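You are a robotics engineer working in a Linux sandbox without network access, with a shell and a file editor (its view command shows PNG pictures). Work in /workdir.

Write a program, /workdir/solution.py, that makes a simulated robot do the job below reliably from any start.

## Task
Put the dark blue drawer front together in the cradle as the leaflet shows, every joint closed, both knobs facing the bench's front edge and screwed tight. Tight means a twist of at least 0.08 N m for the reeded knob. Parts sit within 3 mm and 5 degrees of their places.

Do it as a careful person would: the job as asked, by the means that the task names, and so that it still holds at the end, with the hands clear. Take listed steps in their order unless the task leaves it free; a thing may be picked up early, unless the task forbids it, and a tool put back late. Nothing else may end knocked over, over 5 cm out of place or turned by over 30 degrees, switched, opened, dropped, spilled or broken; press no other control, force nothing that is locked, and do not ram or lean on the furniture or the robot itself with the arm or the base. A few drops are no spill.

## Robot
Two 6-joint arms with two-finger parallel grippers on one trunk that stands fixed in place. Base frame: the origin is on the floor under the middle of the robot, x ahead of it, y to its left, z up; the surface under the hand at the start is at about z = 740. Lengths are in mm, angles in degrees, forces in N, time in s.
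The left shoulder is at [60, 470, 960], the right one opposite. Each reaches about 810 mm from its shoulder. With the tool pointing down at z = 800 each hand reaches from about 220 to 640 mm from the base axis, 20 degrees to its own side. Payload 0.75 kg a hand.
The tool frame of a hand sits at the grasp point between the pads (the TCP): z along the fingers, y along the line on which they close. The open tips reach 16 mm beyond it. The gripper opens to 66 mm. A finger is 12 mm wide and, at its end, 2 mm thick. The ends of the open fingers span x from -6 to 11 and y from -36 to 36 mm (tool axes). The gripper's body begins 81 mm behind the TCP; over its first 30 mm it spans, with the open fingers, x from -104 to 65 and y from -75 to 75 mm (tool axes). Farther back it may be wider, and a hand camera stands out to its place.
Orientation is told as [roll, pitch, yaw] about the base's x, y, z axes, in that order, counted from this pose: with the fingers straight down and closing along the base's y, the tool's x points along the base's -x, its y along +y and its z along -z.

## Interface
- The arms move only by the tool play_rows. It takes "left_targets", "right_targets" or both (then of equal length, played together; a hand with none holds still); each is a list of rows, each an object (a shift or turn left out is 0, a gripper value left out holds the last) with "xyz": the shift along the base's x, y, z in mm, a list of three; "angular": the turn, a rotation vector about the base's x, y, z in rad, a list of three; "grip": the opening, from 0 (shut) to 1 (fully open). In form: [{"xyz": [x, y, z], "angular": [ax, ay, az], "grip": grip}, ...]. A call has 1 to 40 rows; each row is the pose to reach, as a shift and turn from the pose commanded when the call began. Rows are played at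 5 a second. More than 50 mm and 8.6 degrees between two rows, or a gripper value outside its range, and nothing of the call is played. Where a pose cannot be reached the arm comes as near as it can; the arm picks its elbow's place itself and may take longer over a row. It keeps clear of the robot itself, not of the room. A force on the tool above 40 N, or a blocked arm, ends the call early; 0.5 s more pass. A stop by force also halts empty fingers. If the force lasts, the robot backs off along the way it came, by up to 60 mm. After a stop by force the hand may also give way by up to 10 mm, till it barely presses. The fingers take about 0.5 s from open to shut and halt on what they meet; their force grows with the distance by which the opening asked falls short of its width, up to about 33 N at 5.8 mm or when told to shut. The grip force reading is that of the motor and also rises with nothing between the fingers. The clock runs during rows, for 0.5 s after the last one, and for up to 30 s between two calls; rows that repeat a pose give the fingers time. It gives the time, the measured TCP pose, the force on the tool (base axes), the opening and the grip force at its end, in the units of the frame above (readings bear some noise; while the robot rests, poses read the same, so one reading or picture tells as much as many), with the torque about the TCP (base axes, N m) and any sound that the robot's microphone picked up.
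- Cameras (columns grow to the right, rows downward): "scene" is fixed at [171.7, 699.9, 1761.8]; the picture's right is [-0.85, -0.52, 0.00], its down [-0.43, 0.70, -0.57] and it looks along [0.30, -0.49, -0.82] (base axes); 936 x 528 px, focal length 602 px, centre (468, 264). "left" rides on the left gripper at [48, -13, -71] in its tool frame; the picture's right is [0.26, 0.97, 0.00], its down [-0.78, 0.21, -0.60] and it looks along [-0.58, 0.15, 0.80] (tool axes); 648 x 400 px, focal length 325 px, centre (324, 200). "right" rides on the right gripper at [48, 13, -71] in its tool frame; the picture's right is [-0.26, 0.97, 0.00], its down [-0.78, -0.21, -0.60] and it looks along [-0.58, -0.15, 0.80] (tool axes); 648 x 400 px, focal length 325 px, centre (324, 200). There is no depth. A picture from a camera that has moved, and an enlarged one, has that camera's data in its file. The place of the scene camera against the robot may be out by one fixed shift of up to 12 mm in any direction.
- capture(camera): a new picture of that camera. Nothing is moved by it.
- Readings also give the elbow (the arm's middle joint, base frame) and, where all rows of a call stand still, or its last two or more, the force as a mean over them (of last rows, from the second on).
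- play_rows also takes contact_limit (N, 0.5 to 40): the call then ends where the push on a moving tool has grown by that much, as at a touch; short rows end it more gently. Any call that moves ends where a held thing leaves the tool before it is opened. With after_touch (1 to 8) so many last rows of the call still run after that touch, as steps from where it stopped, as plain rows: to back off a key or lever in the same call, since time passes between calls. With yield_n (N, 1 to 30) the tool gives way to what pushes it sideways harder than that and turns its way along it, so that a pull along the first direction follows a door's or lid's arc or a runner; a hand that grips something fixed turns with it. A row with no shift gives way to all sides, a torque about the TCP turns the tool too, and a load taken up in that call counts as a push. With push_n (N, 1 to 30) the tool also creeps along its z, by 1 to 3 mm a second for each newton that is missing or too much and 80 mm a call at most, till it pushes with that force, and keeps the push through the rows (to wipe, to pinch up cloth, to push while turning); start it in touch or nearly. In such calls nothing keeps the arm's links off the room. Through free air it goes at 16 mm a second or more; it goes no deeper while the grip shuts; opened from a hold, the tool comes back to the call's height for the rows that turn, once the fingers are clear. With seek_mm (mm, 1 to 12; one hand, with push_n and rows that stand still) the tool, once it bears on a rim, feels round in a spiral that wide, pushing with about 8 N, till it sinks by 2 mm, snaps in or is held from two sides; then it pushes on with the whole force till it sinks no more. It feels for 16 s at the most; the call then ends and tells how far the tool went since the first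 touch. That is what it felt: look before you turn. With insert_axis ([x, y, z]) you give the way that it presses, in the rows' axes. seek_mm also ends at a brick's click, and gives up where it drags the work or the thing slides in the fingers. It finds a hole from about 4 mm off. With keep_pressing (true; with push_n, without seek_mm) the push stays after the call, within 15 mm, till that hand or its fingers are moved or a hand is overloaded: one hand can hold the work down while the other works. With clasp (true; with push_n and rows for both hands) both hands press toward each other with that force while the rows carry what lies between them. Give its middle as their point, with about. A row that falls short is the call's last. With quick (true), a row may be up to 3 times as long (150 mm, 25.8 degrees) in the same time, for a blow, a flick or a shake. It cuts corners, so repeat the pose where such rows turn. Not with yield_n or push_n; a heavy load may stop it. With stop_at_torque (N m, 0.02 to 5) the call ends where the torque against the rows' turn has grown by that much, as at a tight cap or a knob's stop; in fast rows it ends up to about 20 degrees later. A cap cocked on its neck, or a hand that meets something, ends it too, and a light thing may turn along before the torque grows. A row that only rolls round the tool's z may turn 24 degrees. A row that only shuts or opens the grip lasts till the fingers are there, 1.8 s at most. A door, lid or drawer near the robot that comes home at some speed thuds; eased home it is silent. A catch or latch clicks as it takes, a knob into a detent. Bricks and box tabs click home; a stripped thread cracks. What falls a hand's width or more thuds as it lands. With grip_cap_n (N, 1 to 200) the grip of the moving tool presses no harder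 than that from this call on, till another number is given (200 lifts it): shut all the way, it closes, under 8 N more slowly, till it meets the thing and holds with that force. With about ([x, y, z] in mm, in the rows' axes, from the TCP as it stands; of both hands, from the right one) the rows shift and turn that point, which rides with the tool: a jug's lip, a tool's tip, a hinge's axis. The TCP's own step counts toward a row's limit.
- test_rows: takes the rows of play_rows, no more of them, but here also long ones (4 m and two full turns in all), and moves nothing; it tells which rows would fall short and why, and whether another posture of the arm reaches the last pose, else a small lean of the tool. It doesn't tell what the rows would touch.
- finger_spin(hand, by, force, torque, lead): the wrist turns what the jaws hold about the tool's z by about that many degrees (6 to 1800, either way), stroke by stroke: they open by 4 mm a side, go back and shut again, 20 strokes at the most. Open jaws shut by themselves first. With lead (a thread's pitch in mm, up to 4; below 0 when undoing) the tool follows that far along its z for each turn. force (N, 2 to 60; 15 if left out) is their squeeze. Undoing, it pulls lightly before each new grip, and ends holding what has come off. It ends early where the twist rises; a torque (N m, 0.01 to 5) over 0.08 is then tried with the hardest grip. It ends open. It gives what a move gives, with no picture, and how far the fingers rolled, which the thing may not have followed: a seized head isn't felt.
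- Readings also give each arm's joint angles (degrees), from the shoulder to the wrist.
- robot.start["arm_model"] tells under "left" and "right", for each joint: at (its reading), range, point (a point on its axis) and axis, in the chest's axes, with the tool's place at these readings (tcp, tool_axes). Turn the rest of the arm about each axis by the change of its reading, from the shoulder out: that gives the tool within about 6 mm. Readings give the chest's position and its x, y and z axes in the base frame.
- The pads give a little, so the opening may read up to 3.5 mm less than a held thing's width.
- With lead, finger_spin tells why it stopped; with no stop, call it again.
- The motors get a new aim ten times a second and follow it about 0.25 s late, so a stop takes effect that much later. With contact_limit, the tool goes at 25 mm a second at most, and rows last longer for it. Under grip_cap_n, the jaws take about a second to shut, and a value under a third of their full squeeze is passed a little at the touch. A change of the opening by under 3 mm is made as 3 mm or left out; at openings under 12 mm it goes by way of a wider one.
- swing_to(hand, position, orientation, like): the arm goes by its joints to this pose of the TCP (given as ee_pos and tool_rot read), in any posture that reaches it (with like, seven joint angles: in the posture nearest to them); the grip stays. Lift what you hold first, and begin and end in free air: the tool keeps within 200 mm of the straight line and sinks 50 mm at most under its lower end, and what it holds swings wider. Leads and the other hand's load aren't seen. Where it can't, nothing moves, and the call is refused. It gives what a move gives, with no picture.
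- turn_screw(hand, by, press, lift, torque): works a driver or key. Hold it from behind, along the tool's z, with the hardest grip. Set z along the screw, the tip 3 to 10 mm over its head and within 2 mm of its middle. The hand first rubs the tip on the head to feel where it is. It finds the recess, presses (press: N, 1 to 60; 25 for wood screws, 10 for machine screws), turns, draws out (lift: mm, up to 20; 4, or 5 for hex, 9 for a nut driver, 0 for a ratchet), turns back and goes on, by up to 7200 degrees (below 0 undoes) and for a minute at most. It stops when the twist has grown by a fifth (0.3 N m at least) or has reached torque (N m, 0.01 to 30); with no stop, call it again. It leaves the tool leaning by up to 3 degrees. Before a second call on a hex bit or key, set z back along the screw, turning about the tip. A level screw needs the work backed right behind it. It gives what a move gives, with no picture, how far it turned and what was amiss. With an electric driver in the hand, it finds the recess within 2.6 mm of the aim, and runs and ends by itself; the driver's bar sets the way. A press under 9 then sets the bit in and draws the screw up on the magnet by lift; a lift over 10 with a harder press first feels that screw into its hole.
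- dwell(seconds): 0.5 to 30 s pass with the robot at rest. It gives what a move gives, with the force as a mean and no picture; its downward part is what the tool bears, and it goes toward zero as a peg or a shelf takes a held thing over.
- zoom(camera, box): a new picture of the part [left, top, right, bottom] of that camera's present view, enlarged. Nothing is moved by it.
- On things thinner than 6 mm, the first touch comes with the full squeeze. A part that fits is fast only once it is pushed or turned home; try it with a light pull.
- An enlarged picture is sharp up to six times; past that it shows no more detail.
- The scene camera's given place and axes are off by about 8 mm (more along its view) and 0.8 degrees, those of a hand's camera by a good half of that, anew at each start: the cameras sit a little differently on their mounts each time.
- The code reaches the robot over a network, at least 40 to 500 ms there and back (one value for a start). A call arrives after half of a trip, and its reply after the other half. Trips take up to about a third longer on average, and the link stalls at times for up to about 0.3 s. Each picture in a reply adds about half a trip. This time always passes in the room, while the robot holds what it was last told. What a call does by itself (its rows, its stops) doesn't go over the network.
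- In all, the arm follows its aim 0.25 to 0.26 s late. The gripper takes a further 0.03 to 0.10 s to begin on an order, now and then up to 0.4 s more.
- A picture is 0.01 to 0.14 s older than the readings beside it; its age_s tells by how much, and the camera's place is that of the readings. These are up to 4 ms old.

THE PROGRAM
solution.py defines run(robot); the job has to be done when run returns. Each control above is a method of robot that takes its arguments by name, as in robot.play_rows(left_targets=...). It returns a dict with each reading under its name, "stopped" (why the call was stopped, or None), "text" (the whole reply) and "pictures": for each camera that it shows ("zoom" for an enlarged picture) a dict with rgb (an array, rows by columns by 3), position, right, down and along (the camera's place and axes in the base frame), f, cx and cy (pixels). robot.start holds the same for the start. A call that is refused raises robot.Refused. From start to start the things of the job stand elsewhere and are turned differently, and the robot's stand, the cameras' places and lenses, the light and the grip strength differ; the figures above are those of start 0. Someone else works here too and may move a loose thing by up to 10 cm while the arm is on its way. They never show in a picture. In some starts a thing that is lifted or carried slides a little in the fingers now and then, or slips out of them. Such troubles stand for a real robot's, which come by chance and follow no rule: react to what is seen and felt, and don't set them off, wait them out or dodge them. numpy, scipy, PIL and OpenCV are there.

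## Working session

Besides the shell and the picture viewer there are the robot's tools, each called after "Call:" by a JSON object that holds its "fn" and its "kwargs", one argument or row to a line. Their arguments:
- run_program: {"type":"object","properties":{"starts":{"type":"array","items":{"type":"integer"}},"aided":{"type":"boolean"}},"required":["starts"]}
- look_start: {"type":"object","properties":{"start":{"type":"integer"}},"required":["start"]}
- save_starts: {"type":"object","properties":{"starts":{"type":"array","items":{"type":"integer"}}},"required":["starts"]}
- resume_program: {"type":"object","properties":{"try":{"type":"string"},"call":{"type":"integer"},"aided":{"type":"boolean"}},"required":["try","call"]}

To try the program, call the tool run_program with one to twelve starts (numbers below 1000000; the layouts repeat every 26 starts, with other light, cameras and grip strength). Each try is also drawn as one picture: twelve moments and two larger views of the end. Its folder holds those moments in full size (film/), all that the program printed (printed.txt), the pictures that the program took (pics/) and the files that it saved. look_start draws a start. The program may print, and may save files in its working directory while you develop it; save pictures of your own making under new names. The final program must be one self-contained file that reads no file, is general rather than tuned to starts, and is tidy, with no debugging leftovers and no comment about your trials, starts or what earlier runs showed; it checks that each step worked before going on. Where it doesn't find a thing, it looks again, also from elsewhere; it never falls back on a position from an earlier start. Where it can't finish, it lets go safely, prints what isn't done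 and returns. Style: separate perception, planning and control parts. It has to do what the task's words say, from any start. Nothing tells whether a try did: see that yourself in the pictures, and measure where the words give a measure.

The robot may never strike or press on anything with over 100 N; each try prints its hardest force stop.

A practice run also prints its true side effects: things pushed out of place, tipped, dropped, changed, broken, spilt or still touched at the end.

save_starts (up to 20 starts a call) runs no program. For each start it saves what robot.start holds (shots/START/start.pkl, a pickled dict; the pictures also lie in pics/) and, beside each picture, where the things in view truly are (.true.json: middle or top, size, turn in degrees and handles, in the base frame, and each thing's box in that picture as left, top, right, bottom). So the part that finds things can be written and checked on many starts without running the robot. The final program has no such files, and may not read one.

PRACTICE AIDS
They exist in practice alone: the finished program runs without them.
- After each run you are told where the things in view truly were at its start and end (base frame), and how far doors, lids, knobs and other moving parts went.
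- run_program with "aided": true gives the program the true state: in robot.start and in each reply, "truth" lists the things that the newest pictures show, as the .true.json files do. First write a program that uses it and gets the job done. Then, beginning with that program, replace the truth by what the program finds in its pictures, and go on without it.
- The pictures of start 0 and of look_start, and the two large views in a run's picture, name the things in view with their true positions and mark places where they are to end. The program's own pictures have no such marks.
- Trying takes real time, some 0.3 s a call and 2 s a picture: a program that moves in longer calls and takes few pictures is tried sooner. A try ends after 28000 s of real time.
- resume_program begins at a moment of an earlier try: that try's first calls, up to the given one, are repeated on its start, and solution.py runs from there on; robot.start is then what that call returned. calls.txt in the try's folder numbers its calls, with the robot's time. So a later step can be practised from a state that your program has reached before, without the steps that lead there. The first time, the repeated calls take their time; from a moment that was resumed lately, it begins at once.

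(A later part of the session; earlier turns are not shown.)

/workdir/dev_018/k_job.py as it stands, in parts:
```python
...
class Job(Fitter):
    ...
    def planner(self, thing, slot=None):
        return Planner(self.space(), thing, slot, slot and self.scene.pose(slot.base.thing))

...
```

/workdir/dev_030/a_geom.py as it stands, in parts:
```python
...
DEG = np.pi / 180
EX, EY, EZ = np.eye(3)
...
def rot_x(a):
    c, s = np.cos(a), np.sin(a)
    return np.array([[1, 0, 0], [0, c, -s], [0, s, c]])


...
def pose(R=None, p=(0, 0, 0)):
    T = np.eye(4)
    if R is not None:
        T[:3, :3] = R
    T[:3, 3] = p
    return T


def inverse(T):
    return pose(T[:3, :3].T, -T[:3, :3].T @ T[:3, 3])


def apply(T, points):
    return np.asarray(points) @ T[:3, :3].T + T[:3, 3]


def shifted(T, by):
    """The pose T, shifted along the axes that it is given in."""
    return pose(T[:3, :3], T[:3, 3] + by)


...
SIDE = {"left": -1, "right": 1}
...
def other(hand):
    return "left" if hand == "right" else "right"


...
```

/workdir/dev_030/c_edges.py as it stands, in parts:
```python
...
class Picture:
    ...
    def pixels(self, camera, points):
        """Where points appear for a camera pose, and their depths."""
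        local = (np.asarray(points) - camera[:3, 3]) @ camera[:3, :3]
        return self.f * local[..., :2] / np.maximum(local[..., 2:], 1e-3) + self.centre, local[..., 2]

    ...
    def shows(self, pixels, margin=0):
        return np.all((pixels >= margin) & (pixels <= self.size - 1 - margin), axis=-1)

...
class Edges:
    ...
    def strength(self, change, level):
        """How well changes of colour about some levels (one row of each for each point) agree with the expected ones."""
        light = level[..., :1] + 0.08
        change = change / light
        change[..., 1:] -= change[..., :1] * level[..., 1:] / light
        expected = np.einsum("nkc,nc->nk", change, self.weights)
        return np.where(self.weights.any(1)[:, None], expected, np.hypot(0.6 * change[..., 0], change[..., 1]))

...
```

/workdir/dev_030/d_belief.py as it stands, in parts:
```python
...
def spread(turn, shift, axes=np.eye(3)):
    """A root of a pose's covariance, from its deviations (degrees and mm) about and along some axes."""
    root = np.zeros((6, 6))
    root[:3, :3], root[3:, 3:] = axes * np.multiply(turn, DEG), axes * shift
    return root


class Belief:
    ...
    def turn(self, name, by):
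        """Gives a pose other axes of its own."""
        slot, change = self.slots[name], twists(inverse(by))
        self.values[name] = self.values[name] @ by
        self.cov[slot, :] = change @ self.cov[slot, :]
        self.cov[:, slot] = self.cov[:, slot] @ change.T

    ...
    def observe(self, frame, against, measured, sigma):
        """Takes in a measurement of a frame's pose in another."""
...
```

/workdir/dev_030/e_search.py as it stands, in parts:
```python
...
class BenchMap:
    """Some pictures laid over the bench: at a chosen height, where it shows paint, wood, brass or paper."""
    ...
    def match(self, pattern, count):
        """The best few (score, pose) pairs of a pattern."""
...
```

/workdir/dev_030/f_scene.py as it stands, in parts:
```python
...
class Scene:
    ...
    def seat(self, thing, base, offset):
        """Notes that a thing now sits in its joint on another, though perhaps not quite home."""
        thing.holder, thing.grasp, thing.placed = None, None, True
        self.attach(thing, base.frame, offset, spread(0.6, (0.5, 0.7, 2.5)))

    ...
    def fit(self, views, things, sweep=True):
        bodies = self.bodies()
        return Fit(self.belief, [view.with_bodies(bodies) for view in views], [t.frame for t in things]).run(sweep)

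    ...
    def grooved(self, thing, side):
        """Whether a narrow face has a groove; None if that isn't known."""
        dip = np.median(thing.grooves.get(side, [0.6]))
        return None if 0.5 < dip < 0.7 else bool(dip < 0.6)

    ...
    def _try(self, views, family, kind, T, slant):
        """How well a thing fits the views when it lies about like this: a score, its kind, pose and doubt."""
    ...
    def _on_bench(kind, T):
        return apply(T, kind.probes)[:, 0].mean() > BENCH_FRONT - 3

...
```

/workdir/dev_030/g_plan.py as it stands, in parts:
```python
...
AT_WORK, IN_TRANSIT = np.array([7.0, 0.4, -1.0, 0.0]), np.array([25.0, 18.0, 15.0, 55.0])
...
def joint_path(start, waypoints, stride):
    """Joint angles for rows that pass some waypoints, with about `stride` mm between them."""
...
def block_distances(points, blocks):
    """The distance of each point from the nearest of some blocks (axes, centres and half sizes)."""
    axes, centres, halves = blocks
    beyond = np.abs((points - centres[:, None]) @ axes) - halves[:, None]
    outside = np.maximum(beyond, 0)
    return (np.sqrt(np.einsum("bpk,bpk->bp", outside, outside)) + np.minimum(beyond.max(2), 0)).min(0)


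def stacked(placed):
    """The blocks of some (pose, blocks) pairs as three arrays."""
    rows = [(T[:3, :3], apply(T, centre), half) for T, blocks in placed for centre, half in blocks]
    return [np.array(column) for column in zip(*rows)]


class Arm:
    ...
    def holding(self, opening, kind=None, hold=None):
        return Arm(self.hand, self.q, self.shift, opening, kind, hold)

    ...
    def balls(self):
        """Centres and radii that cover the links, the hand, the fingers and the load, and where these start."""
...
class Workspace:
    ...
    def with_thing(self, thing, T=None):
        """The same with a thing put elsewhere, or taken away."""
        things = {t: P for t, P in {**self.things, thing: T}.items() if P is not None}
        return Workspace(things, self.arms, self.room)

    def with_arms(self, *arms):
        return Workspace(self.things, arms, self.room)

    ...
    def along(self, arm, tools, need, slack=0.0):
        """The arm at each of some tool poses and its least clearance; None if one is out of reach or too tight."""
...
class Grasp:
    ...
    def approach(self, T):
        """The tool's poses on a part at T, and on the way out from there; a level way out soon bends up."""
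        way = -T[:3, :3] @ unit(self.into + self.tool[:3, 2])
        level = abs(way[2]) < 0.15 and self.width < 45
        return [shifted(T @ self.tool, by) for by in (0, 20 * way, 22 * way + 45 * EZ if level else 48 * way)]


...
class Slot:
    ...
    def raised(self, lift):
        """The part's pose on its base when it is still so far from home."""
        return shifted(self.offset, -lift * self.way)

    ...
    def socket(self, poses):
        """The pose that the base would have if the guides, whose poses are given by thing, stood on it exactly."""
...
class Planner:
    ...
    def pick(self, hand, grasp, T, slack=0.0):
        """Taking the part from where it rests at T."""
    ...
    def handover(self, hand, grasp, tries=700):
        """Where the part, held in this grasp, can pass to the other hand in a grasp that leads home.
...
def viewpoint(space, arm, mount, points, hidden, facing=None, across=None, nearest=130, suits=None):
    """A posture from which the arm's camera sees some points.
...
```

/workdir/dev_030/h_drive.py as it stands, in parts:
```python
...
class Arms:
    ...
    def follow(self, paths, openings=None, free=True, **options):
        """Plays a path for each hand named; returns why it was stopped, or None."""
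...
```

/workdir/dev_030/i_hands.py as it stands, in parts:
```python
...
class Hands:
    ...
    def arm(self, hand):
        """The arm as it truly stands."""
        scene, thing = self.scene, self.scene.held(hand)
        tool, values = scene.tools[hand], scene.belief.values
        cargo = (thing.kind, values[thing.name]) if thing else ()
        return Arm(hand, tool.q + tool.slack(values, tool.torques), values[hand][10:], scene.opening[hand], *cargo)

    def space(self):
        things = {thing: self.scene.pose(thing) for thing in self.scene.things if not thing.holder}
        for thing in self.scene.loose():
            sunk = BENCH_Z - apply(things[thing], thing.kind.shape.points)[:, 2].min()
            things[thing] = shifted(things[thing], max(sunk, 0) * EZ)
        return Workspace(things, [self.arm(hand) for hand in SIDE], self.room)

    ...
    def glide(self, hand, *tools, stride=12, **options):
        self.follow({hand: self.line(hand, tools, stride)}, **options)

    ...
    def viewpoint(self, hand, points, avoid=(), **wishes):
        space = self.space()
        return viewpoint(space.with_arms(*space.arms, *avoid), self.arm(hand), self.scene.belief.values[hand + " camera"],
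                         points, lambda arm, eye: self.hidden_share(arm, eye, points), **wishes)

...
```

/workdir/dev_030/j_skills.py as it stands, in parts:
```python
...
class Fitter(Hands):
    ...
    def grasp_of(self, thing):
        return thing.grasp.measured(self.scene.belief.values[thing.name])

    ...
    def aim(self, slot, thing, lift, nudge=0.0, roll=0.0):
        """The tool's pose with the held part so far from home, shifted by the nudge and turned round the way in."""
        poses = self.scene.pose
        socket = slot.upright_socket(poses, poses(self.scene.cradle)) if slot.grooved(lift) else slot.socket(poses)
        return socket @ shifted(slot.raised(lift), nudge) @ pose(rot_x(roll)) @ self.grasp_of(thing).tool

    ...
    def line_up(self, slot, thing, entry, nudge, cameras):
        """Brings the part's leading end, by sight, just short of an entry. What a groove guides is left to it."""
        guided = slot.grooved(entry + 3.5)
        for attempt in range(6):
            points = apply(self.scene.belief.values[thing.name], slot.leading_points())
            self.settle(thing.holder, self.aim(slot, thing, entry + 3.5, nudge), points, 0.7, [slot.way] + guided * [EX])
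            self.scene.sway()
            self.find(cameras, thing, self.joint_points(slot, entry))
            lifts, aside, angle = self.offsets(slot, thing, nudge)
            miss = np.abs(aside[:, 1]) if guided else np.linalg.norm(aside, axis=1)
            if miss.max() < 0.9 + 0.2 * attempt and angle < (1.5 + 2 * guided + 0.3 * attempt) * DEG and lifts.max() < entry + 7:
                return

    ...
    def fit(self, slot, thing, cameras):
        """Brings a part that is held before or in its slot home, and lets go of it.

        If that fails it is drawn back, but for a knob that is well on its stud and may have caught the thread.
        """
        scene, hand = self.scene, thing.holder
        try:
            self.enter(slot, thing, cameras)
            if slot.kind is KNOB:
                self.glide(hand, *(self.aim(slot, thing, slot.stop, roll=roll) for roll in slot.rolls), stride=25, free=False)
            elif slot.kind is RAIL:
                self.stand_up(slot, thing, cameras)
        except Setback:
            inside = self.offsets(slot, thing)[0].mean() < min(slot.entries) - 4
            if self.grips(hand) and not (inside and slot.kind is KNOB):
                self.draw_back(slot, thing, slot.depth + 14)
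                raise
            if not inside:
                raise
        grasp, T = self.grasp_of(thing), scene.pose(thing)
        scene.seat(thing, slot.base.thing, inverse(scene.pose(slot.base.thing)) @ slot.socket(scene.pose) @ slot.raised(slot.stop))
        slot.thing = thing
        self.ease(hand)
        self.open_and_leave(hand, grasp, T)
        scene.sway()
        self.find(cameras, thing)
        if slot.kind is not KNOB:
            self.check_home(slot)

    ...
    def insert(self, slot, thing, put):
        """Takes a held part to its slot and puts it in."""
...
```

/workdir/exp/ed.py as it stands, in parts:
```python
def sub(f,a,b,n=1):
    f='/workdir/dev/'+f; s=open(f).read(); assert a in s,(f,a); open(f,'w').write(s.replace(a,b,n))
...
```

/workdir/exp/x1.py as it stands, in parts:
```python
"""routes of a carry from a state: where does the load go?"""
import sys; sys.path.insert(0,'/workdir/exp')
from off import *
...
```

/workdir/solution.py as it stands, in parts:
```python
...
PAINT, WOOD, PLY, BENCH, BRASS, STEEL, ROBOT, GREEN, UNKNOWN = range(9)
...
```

```bash
cd /workdir && cp solution.py /tmp/before.py && awk 'length>120 {print FILENAME":"FNR":"$0}' dev/[a-k]_*.py
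```

```text
dev/a_geom.py:157:    """A body of revolution from (radius, height) pairs, with its top toward -x; the pairs numbered in rims are creases."""
dev/c_edges.py:92:        mirroring = (np.abs(shown).max(1) > 0.999) & (np.maximum(a, b) < 0.17) & (np.maximum(a, b) > 0.03) & shape.glossy
dev/c_edges.py:131:        self.sure = self.firm & (outer != ROBOT) & ~((outer == WOOD) & (behind < 45)) & ((inner != ROBOT) | (outer != PAINT))
dev/c_edges.py:135:        """How well changes of colour about some levels (one row of each for each point) agree with the expected ones."""
dev/c_edges.py:146:        return np.clip(self.strength(outer - inner, (outer + inner) / 2), 0, np.where(self.firm, 0.3, 0.1)[:, None]).sum(0)
dev/e_search.py:57:        return np.stack([*np.meshgrid(self.XS, self.YS, indexing="ij"), np.full((len(self.XS), len(self.YS)), height)], -1)
dev/e_search.py:67:                total = total + weight[..., None] * cv2.remap(colours, pixels.astype(np.float32), None, cv2.INTER_LINEAR)
dev/e_search.py:78:        return cv2.erode(((colour < -0.3) | (near & (colour < 0.3)) | (known > 0)).astype(np.uint8), np.ones((5, 5), np.uint8))
dev/e_search.py:85:        """The pose of the leaflet's lower edge at which its sheet covers the most paper; None if there is too little."""
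dev/e_search.py:93:                scores = scores + (cv2.remap(paper, pixels.astype(np.float32), None, cv2.INTER_LINEAR) * (depth > 0)) @ weights
dev/e_search.py:134:        self.reach = int(max(np.hypot(abs(x) + a / 2 + 12, abs(y) + b / 2 + 12) for x, y, a, b in patches) / BenchMap.CELL)
dev/e_search.py:157:                       + [(t * 20.5, s * 125, 20, 70) for s in (-1, 1) for t in (-1, 1)], range(-40, 41, 2), 100, 0.15)],
dev/f_scene.py:230:        """Where a thing may be: a move in its axes, a doubt, a handicap, and the score that makes the guess needless."""
dev/f_scene.py:250:        root = spread((0.3 * size, size, 0.3 * size), (size, 0.2 * size, size), self.belief.values[thing.name][:3, :3].T)
dev/f_scene.py:273:            shown &= (np.abs(sight[:, 0]) < 1.6 * sight @ normal) & (np.linalg.norm(pixels[0] - pixels[-1], axis=1) > 11)
dev/f_scene.py:336:        """Finds what is missing and returns the views that agree. In an empty scene, each camera leads till all agree."""
dev/f_scene.py:354:        """Takes in each view as soon as known things tie it to the others, or else on trust, those of one camera first."""
dev/f_scene.py:381:        """Seeks anew each part that the views bear out poorly; it stays as it was unless it turns up with a better fit."""
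dev/f_scene.py:385:            if thing in self.things and count > 10 and share < (0.4 if thing.placed else self.PROOF[thing.family] + 0.25):
dev/f_scene.py:405:            if share < self.PROOF[thing.family] + 0.05 and count > 8 or not self._on_bench(thing.kind, self.pose(thing)):
dev/f_scene.py:416:                        best = max(best, self._try(views, family, kind, T @ pose(rot_x(turn)), slant), key=lambda b: b[0])
dev/f_scene.py:426:                          for score, T in bench.match(pattern, 3) if score > pattern.least), key=lambda match: -match[0])
dev/g_plan.py:47:    LINKS = np.array([(1 - t, t, 0) for t in (0.4, 0.6, 0.8, 1)] + [(0, 1 - t, t) for t in (0.17, 0.33, 0.5, 0.67, 0.83)])
dev/g_plan.py:76:        centres = np.vstack([centres, apply(self.tool @ self.hold, self.kind.probes) if self.kind else [1e4 * (EX + EZ)]])
dev/g_plan.py:86:        from_trunk = np.minimum(np.linalg.norm(centres - posture.shoulder, axis=1) - self.SHOULDER_RADIUS, centres[:, 0])
dev/g_plan.py:96:            distances = np.minimum(distances, block_distances(self.balls[0], stacked([(arm.tool @ arm.hold, arm.kind.blocks)])))
dev/g_plan.py:404:    panels = [Slot(hand + " panel", PANEL, rail, pose(None, (0, -s * PANEL_Y, height)), {129: EY, 109: EX}, [stile, muntin])
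dev/g_plan.py:441:        going = (self.space.with_thing(self.thing, T) if grasp.planned else self.space).along(arm, tools, AT_WORK, slack)
dev/g_plan.py:463:            going = self.space.along(arm, [base @ T @ turn @ grasp.tool for T in poses], AT_WORK - (0, 0, np.inf, 0), slack)
dev/g_plan.py:513:        giver, taker, meetings = self.arms[hand].holding(grasp.width, self.thing.kind, grasp.hold), self.arms[other(hand)], []
dev/g_plan.py:527:            coming = self.space.with_arms(meeting.arm).along(taker.holding(taking.opening), taking.approach(T), AT_WORK + (3, 4, 0, 0))
dev/g_plan.py:578:        return 5 if any(self.pick(hand, grasp, T) for hand in SIDE for grasp in self.grasps if tuple(grasp.into) in ways) else 7
dev/g_plan.py:619:    places = stacked([(shifted(slot.nominal(cradle), lift * EZ), slot.kind.blocks) for slot in slots for lift in (0, 30)])
dev/h_drive.py:128:        """Makes some moves, each an opening and then an angle of the last joint; returns why it was stopped, or None."""
dev/i_hands.py:80:                return self.follow({hand: [q - slack for q in joint_path(arm.q, route, 38 if arm.kind else 50)]}, opening)
dev/i_hands.py:111:        """Brings the tool to a pose, till some points (in tool axes) are within the tolerance; along `ways`, thrice that."""
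dev/i_hands.py:173:        return viewpoint(space.with_arms(*space.arms, *avoid), self.arm(hand), self.scene.belief.values[hand + " camera"],
dev/j_skills.py:75:            self.glide(hand, shifted(option.pose @ self.grasp_of(thing).tool, (height - 1) * EZ), stride=8, free=height > 0)
dev/j_skills.py:91:        """How far the part's leading points are from home: along the way in, and aside from it (as vectors); its turn."""
dev/j_skills.py:133:            self.settle(thing.holder, self.aim(slot, thing, entry + 3.5, nudge), points, 0.7, [slot.way] + guided * [EX])
dev/j_skills.py:138:            if miss.max() < 0.9 + 0.2 * attempt and angle < (1.5 + 2 * guided + 0.3 * attempt) * DEG and lifts.max() < entry + 7:
dev/j_skills.py:222:                self.glide(hand, *(self.aim(slot, thing, slot.stop, roll=roll) for roll in slot.rolls), stride=25, free=False)
dev/j_skills.py:233:        scene.seat(thing, slot.base.thing, inverse(scene.pose(slot.base.thing)) @ slot.socket(scene.pose) @ slot.raised(slot.stop))
dev/j_skills.py:246:        self.scene.belief.observe(slot.thing.frame, slot.base.thing.frame, slot.offset, spread((0.3, 1.5, 0.7), (2.5, 0.6, 0.5)))
dev/j_skills.py:296:        """Turns a knob by some light strokes while the hand stays centred; returns their number, and if it got stiff."""
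dev/j_skills.py:329:        """Screws the knob that the hand is at down its stud and tight. The longer it is stiff, the less its look counts."""
dev/k_job.py:89:            meeting = next(filter(None, (planner.handover(thing.holder, self.grasp_of(thing)) for planner in planners)), None)
dev/k_job.py:100:        """Looks at the front from both ends; returns the slots that gape, those out of place, and its top's lean in mm."""
```

```bash
cd /workdir && cat > /tmp/e.py <<'EOF'
import sys; sys.path.insert(0,'/workdir/exp')
from ed import *
sub('a_geom.py','"""A body of revolution from (radius, height) pairs, with its top toward -x; the pairs numbered in rims are creases."""','"""A body of revolution from (radius, height) pairs, its top toward -x; the pairs numbered in rims are creases."""')
sub('c_edges.py','''        mirroring = (np.abs(shown).max(1) > 0.999) & (np.maximum(a, b) < 0.17) & (np.maximum(a, b) > 0.03) & shape.glossy
''','''        grazing = (np.maximum(a, b) < 0.17) & (np.maximum(a, b) > 0.03)
        mirroring = (np.abs(shown).max(1) > 0.999) & grazing & shape.glossy
''')
sub('c_edges.py','''        self.sure = self.firm & (outer != ROBOT) & ~((outer == WOOD) & (behind < 45)) & ((inner != ROBOT) | (outer != PAINT))
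''','''        dim = (outer == ROBOT) | ((outer == WOOD) & (behind < 45)) | ((inner == ROBOT) & (outer == PAINT))
        self.sure = self.firm & ~dim
''')
sub('c_edges.py','"""How well changes of colour about some levels (one row of each for each point) agree with the expected ones."""','"""How well changes of colour about some levels (a row of each for each point) agree with those expected."""')
sub('c_edges.py','''        return np.clip(self.strength(outer - inner, (outer + inner) / 2), 0, np.where(self.firm, 0.3, 0.1)[:, None]).sum(0)
''','''        strength = self.strength(outer - inner, (outer + inner) / 2)
        return np.clip(strength, 0, np.where(self.firm, 0.3, 0.1)[:, None]).sum(0)
''')
sub('e_search.py','''        return np.stack([*np.meshgrid(self.XS, self.YS, indexing="ij"), np.full((len(self.XS), len(self.YS)), height)], -1)
''','''        xs, ys = np.meshgrid(self.XS, self.YS, indexing="ij")
        return np.stack([xs, ys, np.full(xs.shape, height)], -1)
''')
sub('e_search.py','''                total = total + weight[..., None] * cv2.remap(colours, pixels.astype(np.float32), None, cv2.INTER_LINEAR)
''','''                seen = cv2.remap(colours, pixels.astype(np.float32), None, cv2.INTER_LINEAR)
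                total = total + weight[..., None] * seen
''')
sub('e_search.py','''        return cv2.erode(((colour < -0.3) | (near & (colour < 0.3)) | (known > 0)).astype(np.uint8), np.ones((5, 5), np.uint8))
''','''        empty = (colour < -0.3) | (near & (colour < 0.3)) | (known > 0)
        return cv2.erode(empty.astype(np.uint8), np.ones((5, 5), np.uint8))
''')
sub('e_search.py','''at which its sheet covers the most paper; None if there is too little."""''','''at which its sheet covers the most paper; None if too little shows."""''')
sub('e_search.py','''                scores = scores + (cv2.remap(paper, pixels.astype(np.float32), None, cv2.INTER_LINEAR) * (depth > 0)) @ weights
''','''                seen = cv2.remap(paper, pixels.astype(np.float32), None, cv2.INTER_LINEAR)
                scores = scores + (seen * (depth > 0)) @ weights
''')
sub('e_search.py','''        self.reach = int(max(np.hypot(abs(x) + a / 2 + 12, abs(y) + b / 2 + 12) for x, y, a, b in patches) / BenchMap.CELL)
''','''        radius = max(np.hypot(abs(x) + a / 2 + 12, abs(y) + b / 2 + 12) for x, y, a, b in patches)
        self.reach = int(radius / BenchMap.CELL)
''')
sub('e_search.py','''for t in (-1, 1)], range(-40, 41, 2), 100, 0.15)],''','''for t in (-1, 1)],
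                       range(-40, 41, 2), 100, 0.15)],''')
sub('f_scene.py','"""Where a thing may be: a move in its axes, a doubt, a handicap, and the score that makes the guess needless."""','"""Where a thing may be: a move in its axes, a doubt, a handicap, and the score that makes it needless."""')
sub('f_scene.py','''        root = spread((0.3 * size, size, 0.3 * size), (size, 0.2 * size, size), self.belief.values[thing.name][:3, :3].T)
''','''        axes = self.belief.values[thing.name][:3, :3].T
        root = spread((0.3 * size, size, 0.3 * size), (size, 0.2 * size, size), axes)
''')
sub('f_scene.py','''            shown &= (np.abs(sight[:, 0]) < 1.6 * sight @ normal) & (np.linalg.norm(pixels[0] - pixels[-1], axis=1) > 11)
''','''            shown &= np.abs(sight[:, 0]) < 1.6 * sight @ normal
            shown &= np.linalg.norm(pixels[0] - pixels[-1], axis=1) > 11
''')
sub('f_scene.py','"""Finds what is missing and returns the views that agree. In an empty scene, each camera leads till all agree."""','"""Finds what is missing; returns the views that agree. In an empty scene each camera leads till all do."""')
sub('f_scene.py','"""Takes in each view as soon as known things tie it to the others, or else on trust, those of one camera first."""','"""Takes in each view once known things tie it to the others, or else on trust, the lead camera\'s first."""')
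sub('f_scene.py','"""Seeks anew each part that the views bear out poorly; it stays as it was unless it turns up with a better fit."""','"""Seeks anew each part that the views bear out poorly; it stays as it was unless it then fits better."""')
sub('f_scene.py','''            if thing in self.things and count > 10 and share < (0.4 if thing.placed else self.PROOF[thing.family] + 0.25):
''','''            enough = 0.4 if thing.placed else self.PROOF[thing.family] + 0.25
            if thing in self.things and count > 10 and share < enough:
''')
sub('f_scene.py','''            if share < self.PROOF[thing.family] + 0.05 and count > 8 or not self._on_bench(thing.kind, self.pose(thing)):
''','''            belied = share < self.PROOF[thing.family] + 0.05 and count > 8
            if belied or not self._on_bench(thing.kind, self.pose(thing)):
''')
sub('f_scene.py','''                        best = max(best, self._try(views, family, kind, T @ pose(rot_x(turn)), slant), key=lambda b: b[0])
''','''                        tried = self._try(views, family, kind, T @ pose(rot_x(turn)), slant)
                        best = max(best, tried, key=lambda result: result[0])
''')
sub('f_scene.py','''if score > pattern.least), key=lambda match: -match[0])''','''if score > pattern.least),
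                         key=lambda match: -match[0])''')
sub('g_plan.py','''(0.4, 0.6, 0.8, 1)] + [(0, 1 - t, t)''','''(0.4, 0.6, 0.8, 1)]
                     + [(0, 1 - t, t)''')
sub('g_plan.py','''        centres = np.vstack([centres, apply(self.tool @ self.hold, self.kind.probes) if self.kind else [1e4 * (EX + EZ)]])
''','''        load = apply(self.tool @ self.hold, self.kind.probes) if self.kind else [1e4 * (EX + EZ)]
        centres = np.vstack([centres, load])
''')
sub('g_plan.py','''        from_trunk = np.minimum(np.linalg.norm(centres - posture.shoulder, axis=1) - self.SHOULDER_RADIUS, centres[:, 0])
''','''        from_shoulder = np.linalg.norm(centres - posture.shoulder, axis=1) - self.SHOULDER_RADIUS
        from_trunk = np.minimum(from_shoulder, centres[:, 0])
''')
sub('g_plan.py','''            distances = np.minimum(distances, block_distances(self.balls[0], stacked([(arm.tool @ arm.hold, arm.kind.blocks)])))
''','''            load = stacked([(arm.tool @ arm.hold, arm.kind.blocks)])
            distances = np.minimum(distances, block_distances(self.balls[0], load))
''')
sub('g_plan.py','''{129: EY, 109: EX}, [stile, muntin])
              for''','''{129: EY, 109: EX},
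                   [stile, muntin]) for''')
sub('g_plan.py','''        going = (self.space.with_thing(self.thing, T) if grasp.planned else self.space).along(arm, tools, AT_WORK, slack)
''','''        space = self.space.with_thing(self.thing, T) if grasp.planned else self.space
        going = space.along(arm, tools, AT_WORK, slack)
''')
sub('g_plan.py','''            going = self.space.along(arm, [base @ T @ turn @ grasp.tool for T in poses], AT_WORK - (0, 0, np.inf, 0), slack)
''','''            tools = [base @ T @ turn @ grasp.tool for T in poses]
            going = self.space.along(arm, tools, AT_WORK - (0, 0, np.inf, 0), slack)
''')
sub('g_plan.py','''        giver, taker, meetings = self.arms[hand].holding(grasp.width, self.thing.kind, grasp.hold), self.arms[other(hand)], []
''','''        giver, taker = self.arms[hand].holding(grasp.width, self.thing.kind, grasp.hold), self.arms[other(hand)]
        meetings = []
''')
sub('g_plan.py','''            coming = self.space.with_arms(meeting.arm).along(taker.holding(taking.opening), taking.approach(T), AT_WORK + (3, 4, 0, 0))
''','''            space = self.space.with_arms(meeting.arm)
            coming = space.along(taker.holding(taking.opening), taking.approach(T), AT_WORK + (3, 4, 0, 0))
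''')
sub('g_plan.py','''        return 5 if any(self.pick(hand, grasp, T) for hand in SIDE for grasp in self.grasps if tuple(grasp.into) in ways) else 7
''','''        grasps = [grasp for grasp in self.grasps if tuple(grasp.into) in ways]
        return 5 if any(self.pick(hand, grasp, T) for hand in SIDE for grasp in grasps) else 7
''')
sub('g_plan.py','''slot.kind.blocks) for slot in slots for lift in (0, 30)])''','''slot.kind.blocks)
                      for slot in slots for lift in (0, 30)])''')
sub('h_drive.py','"""Makes some moves, each an opening and then an angle of the last joint; returns why it was stopped, or None."""','"""Makes some moves, each an opening and then an angle of the last joint; returns why it stopped, or None."""')
sub('i_hands.py','''                return self.follow({hand: [q - slack for q in joint_path(arm.q, route, 38 if arm.kind else 50)]}, opening)
''','''                path = [q - slack for q in joint_path(arm.q, route, 38 if arm.kind else 50)]
                return self.follow({hand: path}, opening)
''')
sub('i_hands.py','"""Brings the tool to a pose, till some points (in tool axes) are within the tolerance; along `ways`, thrice that."""','"""Brings some points (in tool axes) to within a tolerance of a tool pose; along `ways`, thrice that."""')
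sub('i_hands.py','''        space = self.space()
        return viewpoint(space.with_arms(*space.arms, *avoid), self.arm(hand), self.scene.belief.values[hand + " camera"],
                         points, lambda''','''        space, mount = self.space(), self.scene.belief.values[hand + " camera"]
        return viewpoint(space.with_arms(*space.arms, *avoid), self.arm(hand), mount, points,
                         lambda''')
sub('j_skills.py','''            self.glide(hand, shifted(option.pose @ self.grasp_of(thing).tool, (height - 1) * EZ), stride=8, free=height > 0)
''','''            tool = shifted(option.pose @ self.grasp_of(thing).tool, (height - 1) * EZ)
            self.glide(hand, tool, stride=8, free=height > 0)
''')
sub('j_skills.py','''from home: along the way in, and aside from it (as vectors); its turn."""''','''from home, along the way in and (as vectors) aside; and its turn."""''')
sub('j_skills.py','''        guided = slot.grooved(entry + 3.5)
''','''        guided = slot.grooved(entry + 3.5)
        loose_ways = [slot.way] + guided * [EX]
''')
sub('j_skills.py','''points, 0.7, [slot.way] + guided * [EX])''','''points, 0.7, loose_ways)''')
sub('j_skills.py','''            if miss.max() < 0.9 + 0.2 * attempt and angle < (1.5 + 2 * guided + 0.3 * attempt) * DEG and lifts.max() < entry + 7:
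''','''            square = angle < (1.5 + 2 * guided + 0.3 * attempt) * DEG
            if square and miss.max() < 0.9 + 0.2 * attempt and lifts.max() < entry + 7:
''')
sub('j_skills.py','''                self.glide(hand, *(self.aim(slot, thing, slot.stop, roll=roll) for roll in slot.rolls), stride=25, free=False)
''','''                tools = [self.aim(slot, thing, slot.stop, roll=roll) for roll in slot.rolls]
                self.glide(hand, *tools, stride=25, free=False)
''')
sub('j_skills.py','''        grasp, T = self.grasp_of(thing), scene.pose(thing)
        scene.seat(thing, slot.base.thing, inverse(scene.pose(slot.base.thing)) @ slot.socket(scene.pose) @ slot.raised(slot.stop))
''','''        grasp, T, base = self.grasp_of(thing), scene.pose(thing), slot.base.thing
        scene.seat(thing, base, inverse(scene.pose(base)) @ slot.socket(scene.pose) @ slot.raised(slot.stop))
''')
sub('j_skills.py','''        self.scene.belief.observe(slot.thing.frame, slot.base.thing.frame, slot.offset, spread((0.3, 1.5, 0.7), (2.5, 0.6, 0.5)))
''','''        play = spread((0.3, 1.5, 0.7), (2.5, 0.6, 0.5))
        self.scene.belief.observe(slot.thing.frame, slot.base.thing.frame, slot.offset, play)
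''')
sub('j_skills.py','"""Turns a knob by some light strokes while the hand stays centred; returns their number, and if it got stiff."""','"""Turns a knob by light strokes while the hand stays centred; returns their number, and if it got stiff."""')
sub('j_skills.py','"""Screws the knob that the hand is at down its stud and tight. The longer it is stiff, the less its look counts."""','"""Screws the knob at hand down its stud and tight. The longer it is stiff, the less its look counts."""')
sub('k_job.py','''            meeting = next(filter(None, (planner.handover(thing.holder, self.grasp_of(thing)) for planner in planners)), None)
''','''            meetings = (planner.handover(thing.holder, self.grasp_of(thing)) for planner in planners)
            meeting = next(filter(None, meetings), None)
''')
sub('k_job.py','''"""Looks at the front from both ends; returns the slots that gape, those out of place, and its top's lean in mm."""''','''"""Looks at the front from both ends; returns the slots that gape, those out of place, and its lean in mm."""''')
EOF
python3 /tmp/e.py && ./b.sh dev/[a-k]_*.py && python3 exp/names.py; awk 'length>120' solution.py; diff /tmp/before.py solution.py | grep -c '^>' ; cat dev/d_belief.py
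```

```text
used once: ['OPENBLAS_NUM_THREADS', 'BORDER_CONSTANT', 'BORDER_REPLICATE']
no such method: []
long lines 0 lines 3248
84

# ======================================================================================
# Perception: the joint estimate of all poses and of the robot's own errors
# ======================================================================================


def as_root(sigma):
    """A root of a covariance, from standard deviations or as it is given."""
    return np.diag(sigma) if np.ndim(sigma) == 1 else sigma


def spread(turn, shift, axes=np.eye(3)):
    """A root of a pose's covariance, from its deviations (degrees and mm) about and along some axes."""
    root = np.zeros((6, 6))
    root[:3, :3], root[3:, 3:] = axes * np.multiply(turn, DEG), axes * shift
    return root


class Belief:
    """Named values (poses or vectors) with one covariance. A pose varies by a turn and shift in its own axes."""

    def __init__(self):
        self.values, self.slots, self.cov = {}, {}, np.zeros((0, 0))

    def put(self, name, value, sigma):
        """Sets a value that owes nothing to the others."""
        self.drop(name)
        root = as_root(sigma)
        n, size = len(self.cov), len(root)
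        self.values[name], self.slots[name] = value, slice(n, n + size)
        self.cov = np.pad(self.cov, (0, size))
        self.cov[n:, n:] = root @ root.T

    def drop(self, name):
        if name in self.slots:
            gone = self.slots.pop(name)
            size = gone.stop - gone.start
            del self.values[name]
            self.cov = np.delete(np.delete(self.cov, gone, 0), gone, 1)
            self.slots = {key: slice(s.start - size, s.stop - size) if s.start > gone.start else s
                          for key, s in self.slots.items()}

    def loosen(self, name, sigma):
        root = as_root(sigma)
        self.cov[self.slots[name], self.slots[name]] += root @ root.T

    def loosen_together(self, changes):
        """Adds one doubt that changes several named values at once."""
        column = np.zeros(len(self.cov))
        for name, change in changes.items():
            column[self.slots[name]] = change
        self.cov = self.cov + np.outer(column, column)

    def turn(self, name, by):
        """Gives a pose other axes of its own."""
        slot, change = self.slots[name], twists(inverse(by))
        self.values[name] = self.values[name] @ by
        self.cov[slot, :] = change @ self.cov[slot, :]
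        self.cov[:, slot] = self.cov[:, slot] @ change.T

    def fade(self, name, keep, sigma):
        """Keeps only a share of what is known of a vector that is otherwise as uncertain as sigma."""
        slot = self.slots[name]
        self.values[name] = keep * self.values[name]
        self.cov[slot, :] *= keep[:, None]
        self.cov[:, slot] *= keep
        self.loosen(name, sigma * np.sqrt(1 - keep ** 2))

    def varied(self, step):
        values = {}
        for name, value in self.values.items():
            part = step[self.slots[name]]
            values[name] = value + part if value.ndim == 1 else value @ pose(rotation(part[:3]), part[3:])
        return values

    def state(self):
        return dict(self.values), dict(self.slots), self.cov.copy()

    def restore(self, state):
        self.values, self.slots, self.cov = dict(state[0]), dict(state[1]), state[2].copy()

    def locate(self, frame, values=None, known=None):
        """A frame's pose, and its twist for a change of each of the belief's numbers."""
        known = {} if known is None else known
        if frame not in known:
            if frame is None:
                known[frame] = np.eye(4), np.zeros((6, len(self.cov)))
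            else:
                values = values or self.values
                known[frame] = frame.place(values, self.slots, *self.locate(frame.parent, values, known))
        return known[frame]

    def pose(self, frame):
        return self.locate(frame)[0]

    def relative(self, frame, against):
        """A frame's pose in another, and the rates of its turn about and shift along its own axes."""
        (T, J), (base, base_rates) = self.locate(frame), self.locate(against)
        return inverse(base) @ T, np.linalg.solve(twists(T), J - base_rates)

    def doubt(self, frame, against=None):
        """The covariance of a frame's pose in another."""
        rates = self.relative(frame, against)[1]
        return rates @ self.cov @ rates.T

    def observe(self, frame, against, measured, sigma):
        """Takes in a measurement of a frame's pose in another."""
        T, rates = self.relative(frame, against)
        error = inverse(T) @ measured
        gain = self.cov @ rates.T @ np.linalg.inv(rates @ self.cov @ rates.T + as_root(sigma) @ as_root(sigma).T)
        self.values = self.varied(gain @ np.r_[rotation_vector(error[:3, :3]), error[:3, 3]])
        self.cov = self.cov - gain @ rates @ self.cov
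        self.cov = (self.cov + self.cov.T) / 2


class Frame:
    """A frame that stands in its parent (None: the base) at a pose of the belief."""

    def __init__(self, name, parent=None):
        self.name, self.parent = name, parent

    def place(self, values, slots, T, J):
        T, J = T @ values[self.name], J.copy()
        J[:, slots[self.name]] += twists(T)
        return T, J


class Fixed:
    """A frame at a known pose in its parent."""

    def __init__(self, T, parent=None):
        self.T, self.parent = T, parent

    def place(self, values, slots, T, J):
        return T @ self.T, J


class ToolFrame:
    """The true tool frame of an arm at some joint readings.

    The arm's errors are offsets and give of the joints and a shift of the shoulder; `play` names
    the small errors of the joints that change with every move.
    """

    ERRORS = np.r_[np.array([0.9, 0.5, 0.5, 2.6, 0.8, 1.4]) * DEG, np.array([0.05, 0.12, 0.5, 0.4]) * DEG, 3, 3, 3]
    PLAY = np.array([0.06, 0.06, 0.08, 0.14, 0.08, 0.14]) * DEG
    parent = None

    def __init__(self, hand, play, q, torques):
        self.hand, self.play, self.q, self.torques = hand, play, q, torques

    def slack(self, values, torques):
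        """How far the joints truly are from their readings."""
        errors = values[self.hand]
        return errors[:6] + np.r_[0, errors[6:10], 0] * torques + values[self.play]

    def place(self, values, slots, T, J):
        posture = Posture(self.hand, self.q + self.slack(values, self.torques))
        rates, J = posture.twists(), J.copy()
        J[:, slots[self.hand]] = np.c_[rates, (rates * self.torques)[:, 1:5], np.eye(6)[:, 3:]]
        J[:, slots[self.play]] = rates
        return shifted(posture.tool, values[self.hand][10:]), J


class View:
    """A picture with its camera's frame and the (frame, shape) pairs of all that may show in it."""

    def __init__(self, picture, camera, bodies):
        self.picture, self.camera, self.bodies = picture, camera, bodies

    def with_bodies(self, bodies):
        return View(self.picture, self.camera, self.bodies + bodies)


class Fit:
    """Moves the belief till the edges of the wanted frames lie on the edges in the views."""

    INDEPENDENT_POINTS = 30

    def __init__(self, belief, views, wanted, spacing=9):
        self.belief, self.views, self.wanted, self.spacing = belief, views, wanted, spacing
        self.prior = np.linalg.inv(belief.cov)
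        self.root = np.linalg.cholesky(belief.cov)
        self.step = np.zeros(len(belief.cov))
        self.information = self.prior
        self.counts = {frame: np.zeros(2) for frame in wanted}

    def run(self, sweep=True):
        self._sample()
        if sweep and self._sweep([[0, 1, 2]], 50):
            self._sample()
            self._sweep([[k] for k in range(6)], 97)
            self._sample()
        for reach, tolerances in ((8, (4.0, 2.5, 1.5)), (4, (1.2, 0.8, 0.7))):
            if reach == 4:
                self._sample()
            for edges in self.edges:
                edges.search(reach, self.spacing)
            for tolerance in tolerances:
                self._descend(tolerance)
        return self

    def reach_out(self):
        """Draws the belief toward edges that lie far off, as the ends of long things may."""
        for tolerances in ((16, 12), (8, 6)):
            self._sample()
            for edges in self.edges:
                edges.search(tolerances[0] + 6, self.spacing)
            for tolerance in tolerances:
                self._descend(tolerance)
        return self

    def total(self):
        """The numbers of all strong edge points that were found and that were expected."""
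        return sum(self.counts.values(), np.zeros(2))

    def support(self, frame):
        """The share of a frame's expected strong edge points that were found in place, and their number."""
        found, expected = self.counts[frame]
        return found / max(expected, 1), expected

    def surprise(self):
        """The square of how far the fit has moved the belief, in standard deviations."""
        return self.step @ self.prior @ self.step

    def accept(self):
        self.belief.values = self.belief.varied(self.step)
        cov = np.linalg.inv(self.information)
        self.belief.cov = (cov + cov.T) / 2

    def _placed(self):
        values, known = self.belief.varied(self.step), {}
        return lambda frame: self.belief.locate(frame, values, known)

    def _sample(self):
        locate = self._placed()
        self.seen, self.edges = [], []
        for view in self.views:
            wanted = [b for b, (frame, _) in enumerate(view.bodies) if frame in self.wanted]
            placed = [(locate(frame)[0], shape) for frame, shape in view.bodies]
            edges = Edges(view.picture, locate(view.camera)[0], placed, wanted, self.spacing)
            if len(edges.body):
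                self.seen.append(view)
                self.edges.append(edges)

    def _linearise(self, view, edges, locate):
        numbers = np.unique(edges.body)
        camera, camera_rate = locate(view.camera)
        shift, rates = edges.linearise(camera, {b: locate(view.bodies[b][0])[0] for b in numbers})
        return shift, rates, {b: locate(view.bodies[b][0])[1] - camera_rate for b in numbers}

    def _sweep(self, groups, percentile):
        """Tries a grid along each group of the belief's most telling doubts; False if they are too small for that.

        A grid is fine enough for the given percentile of the points.
        """
        locate, movers = self._placed(), []
        for view, edges in zip(self.seen, self.edges):
            _, rates, relative = self._linearise(view, edges, locate)
            mover = np.zeros((len(rates), 2, len(self.step)))
            for b, J in relative.items():
                mover[edges.body == b] = rates[edges.body == b] @ (J @ self.root)
            movers.append(mover)
        if sum(map(len, movers)) < 6:
            return False
        across = np.vstack([np.einsum("nc,nck->nk", e.normal, m) for e, m in zip(self.edges, movers)])
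        modes = np.linalg.svd(across, full_matrices=False)[2][:6]
        moves = np.abs(across @ modes.T)
        sizes = np.maximum(np.percentile(moves, percentile, axis=0), np.sqrt((moves ** 2).mean(0))) + 1e-6
        if sizes.max() < 2:
            return False
        start, best = modes @ np.linalg.solve(self.root, self.step), np.zeros(6)
        for group in groups:
            pitch = max(1.5, (np.prod(np.maximum(6 * sizes[group], 2)) / 2500) ** (1 / len(group)))
            ticks = [np.arange(-int(3 * s / pitch), int(3 * s / pitch) + 1) * pitch / s if k in group else [best[k]]
                     for k, s in enumerate(sizes)]
            grid = np.array(list(itertools.product(*ticks)))
            grid = grid[(grid[:, group] ** 2).sum(1) < 10]
            score = sum(edges.agreement(np.einsum("nck,gk->ngc", mover @ modes.T, grid), 0.8 + pitch * 0.8)
                        for edges, mover in zip(self.edges, movers))
            best = grid[np.argmax(score / len(across) - 0.002 * ((grid + start) ** 2).sum(1))]
        self.step = self.step + self.root @ (best @ modes)
        return True

    def _descend(self, tolerance):
        locate = self._placed()
        information, pull = self.prior.copy(), -self.prior @ self.step
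        self.counts = {frame: np.zeros(2) for frame in self.wanted}
        for view, edges in zip(self.seen, self.edges):
            shift, rates, relative = self._linearise(view, edges, locate)
            rows = np.einsum("nc,nck->nk", edges.normal, rates)
            noise = np.hypot(0.4, edges.blur * edges.picture.f / edges.depth)
            ways, trust = edges.misfit(shift, np.hypot(tolerance, 2 * noise))
            weight = trust / noise ** 2
            for b, J in relative.items():
                own = edges.body == b
                weighted = rows[own].T * weight[own] * min(1, self.INDEPENDENT_POINTS / own.sum())
                information += J.T @ (weighted @ rows[own]) @ J
                pull += J.T @ (weighted @ ways[own])
                self.counts[view.bodies[b][0]] += (trust[own & edges.sure] > 0.2).sum(), (own & edges.sure).sum()
        self.information = information
        self.step = self.step + np.linalg.solve(information, pull)
```

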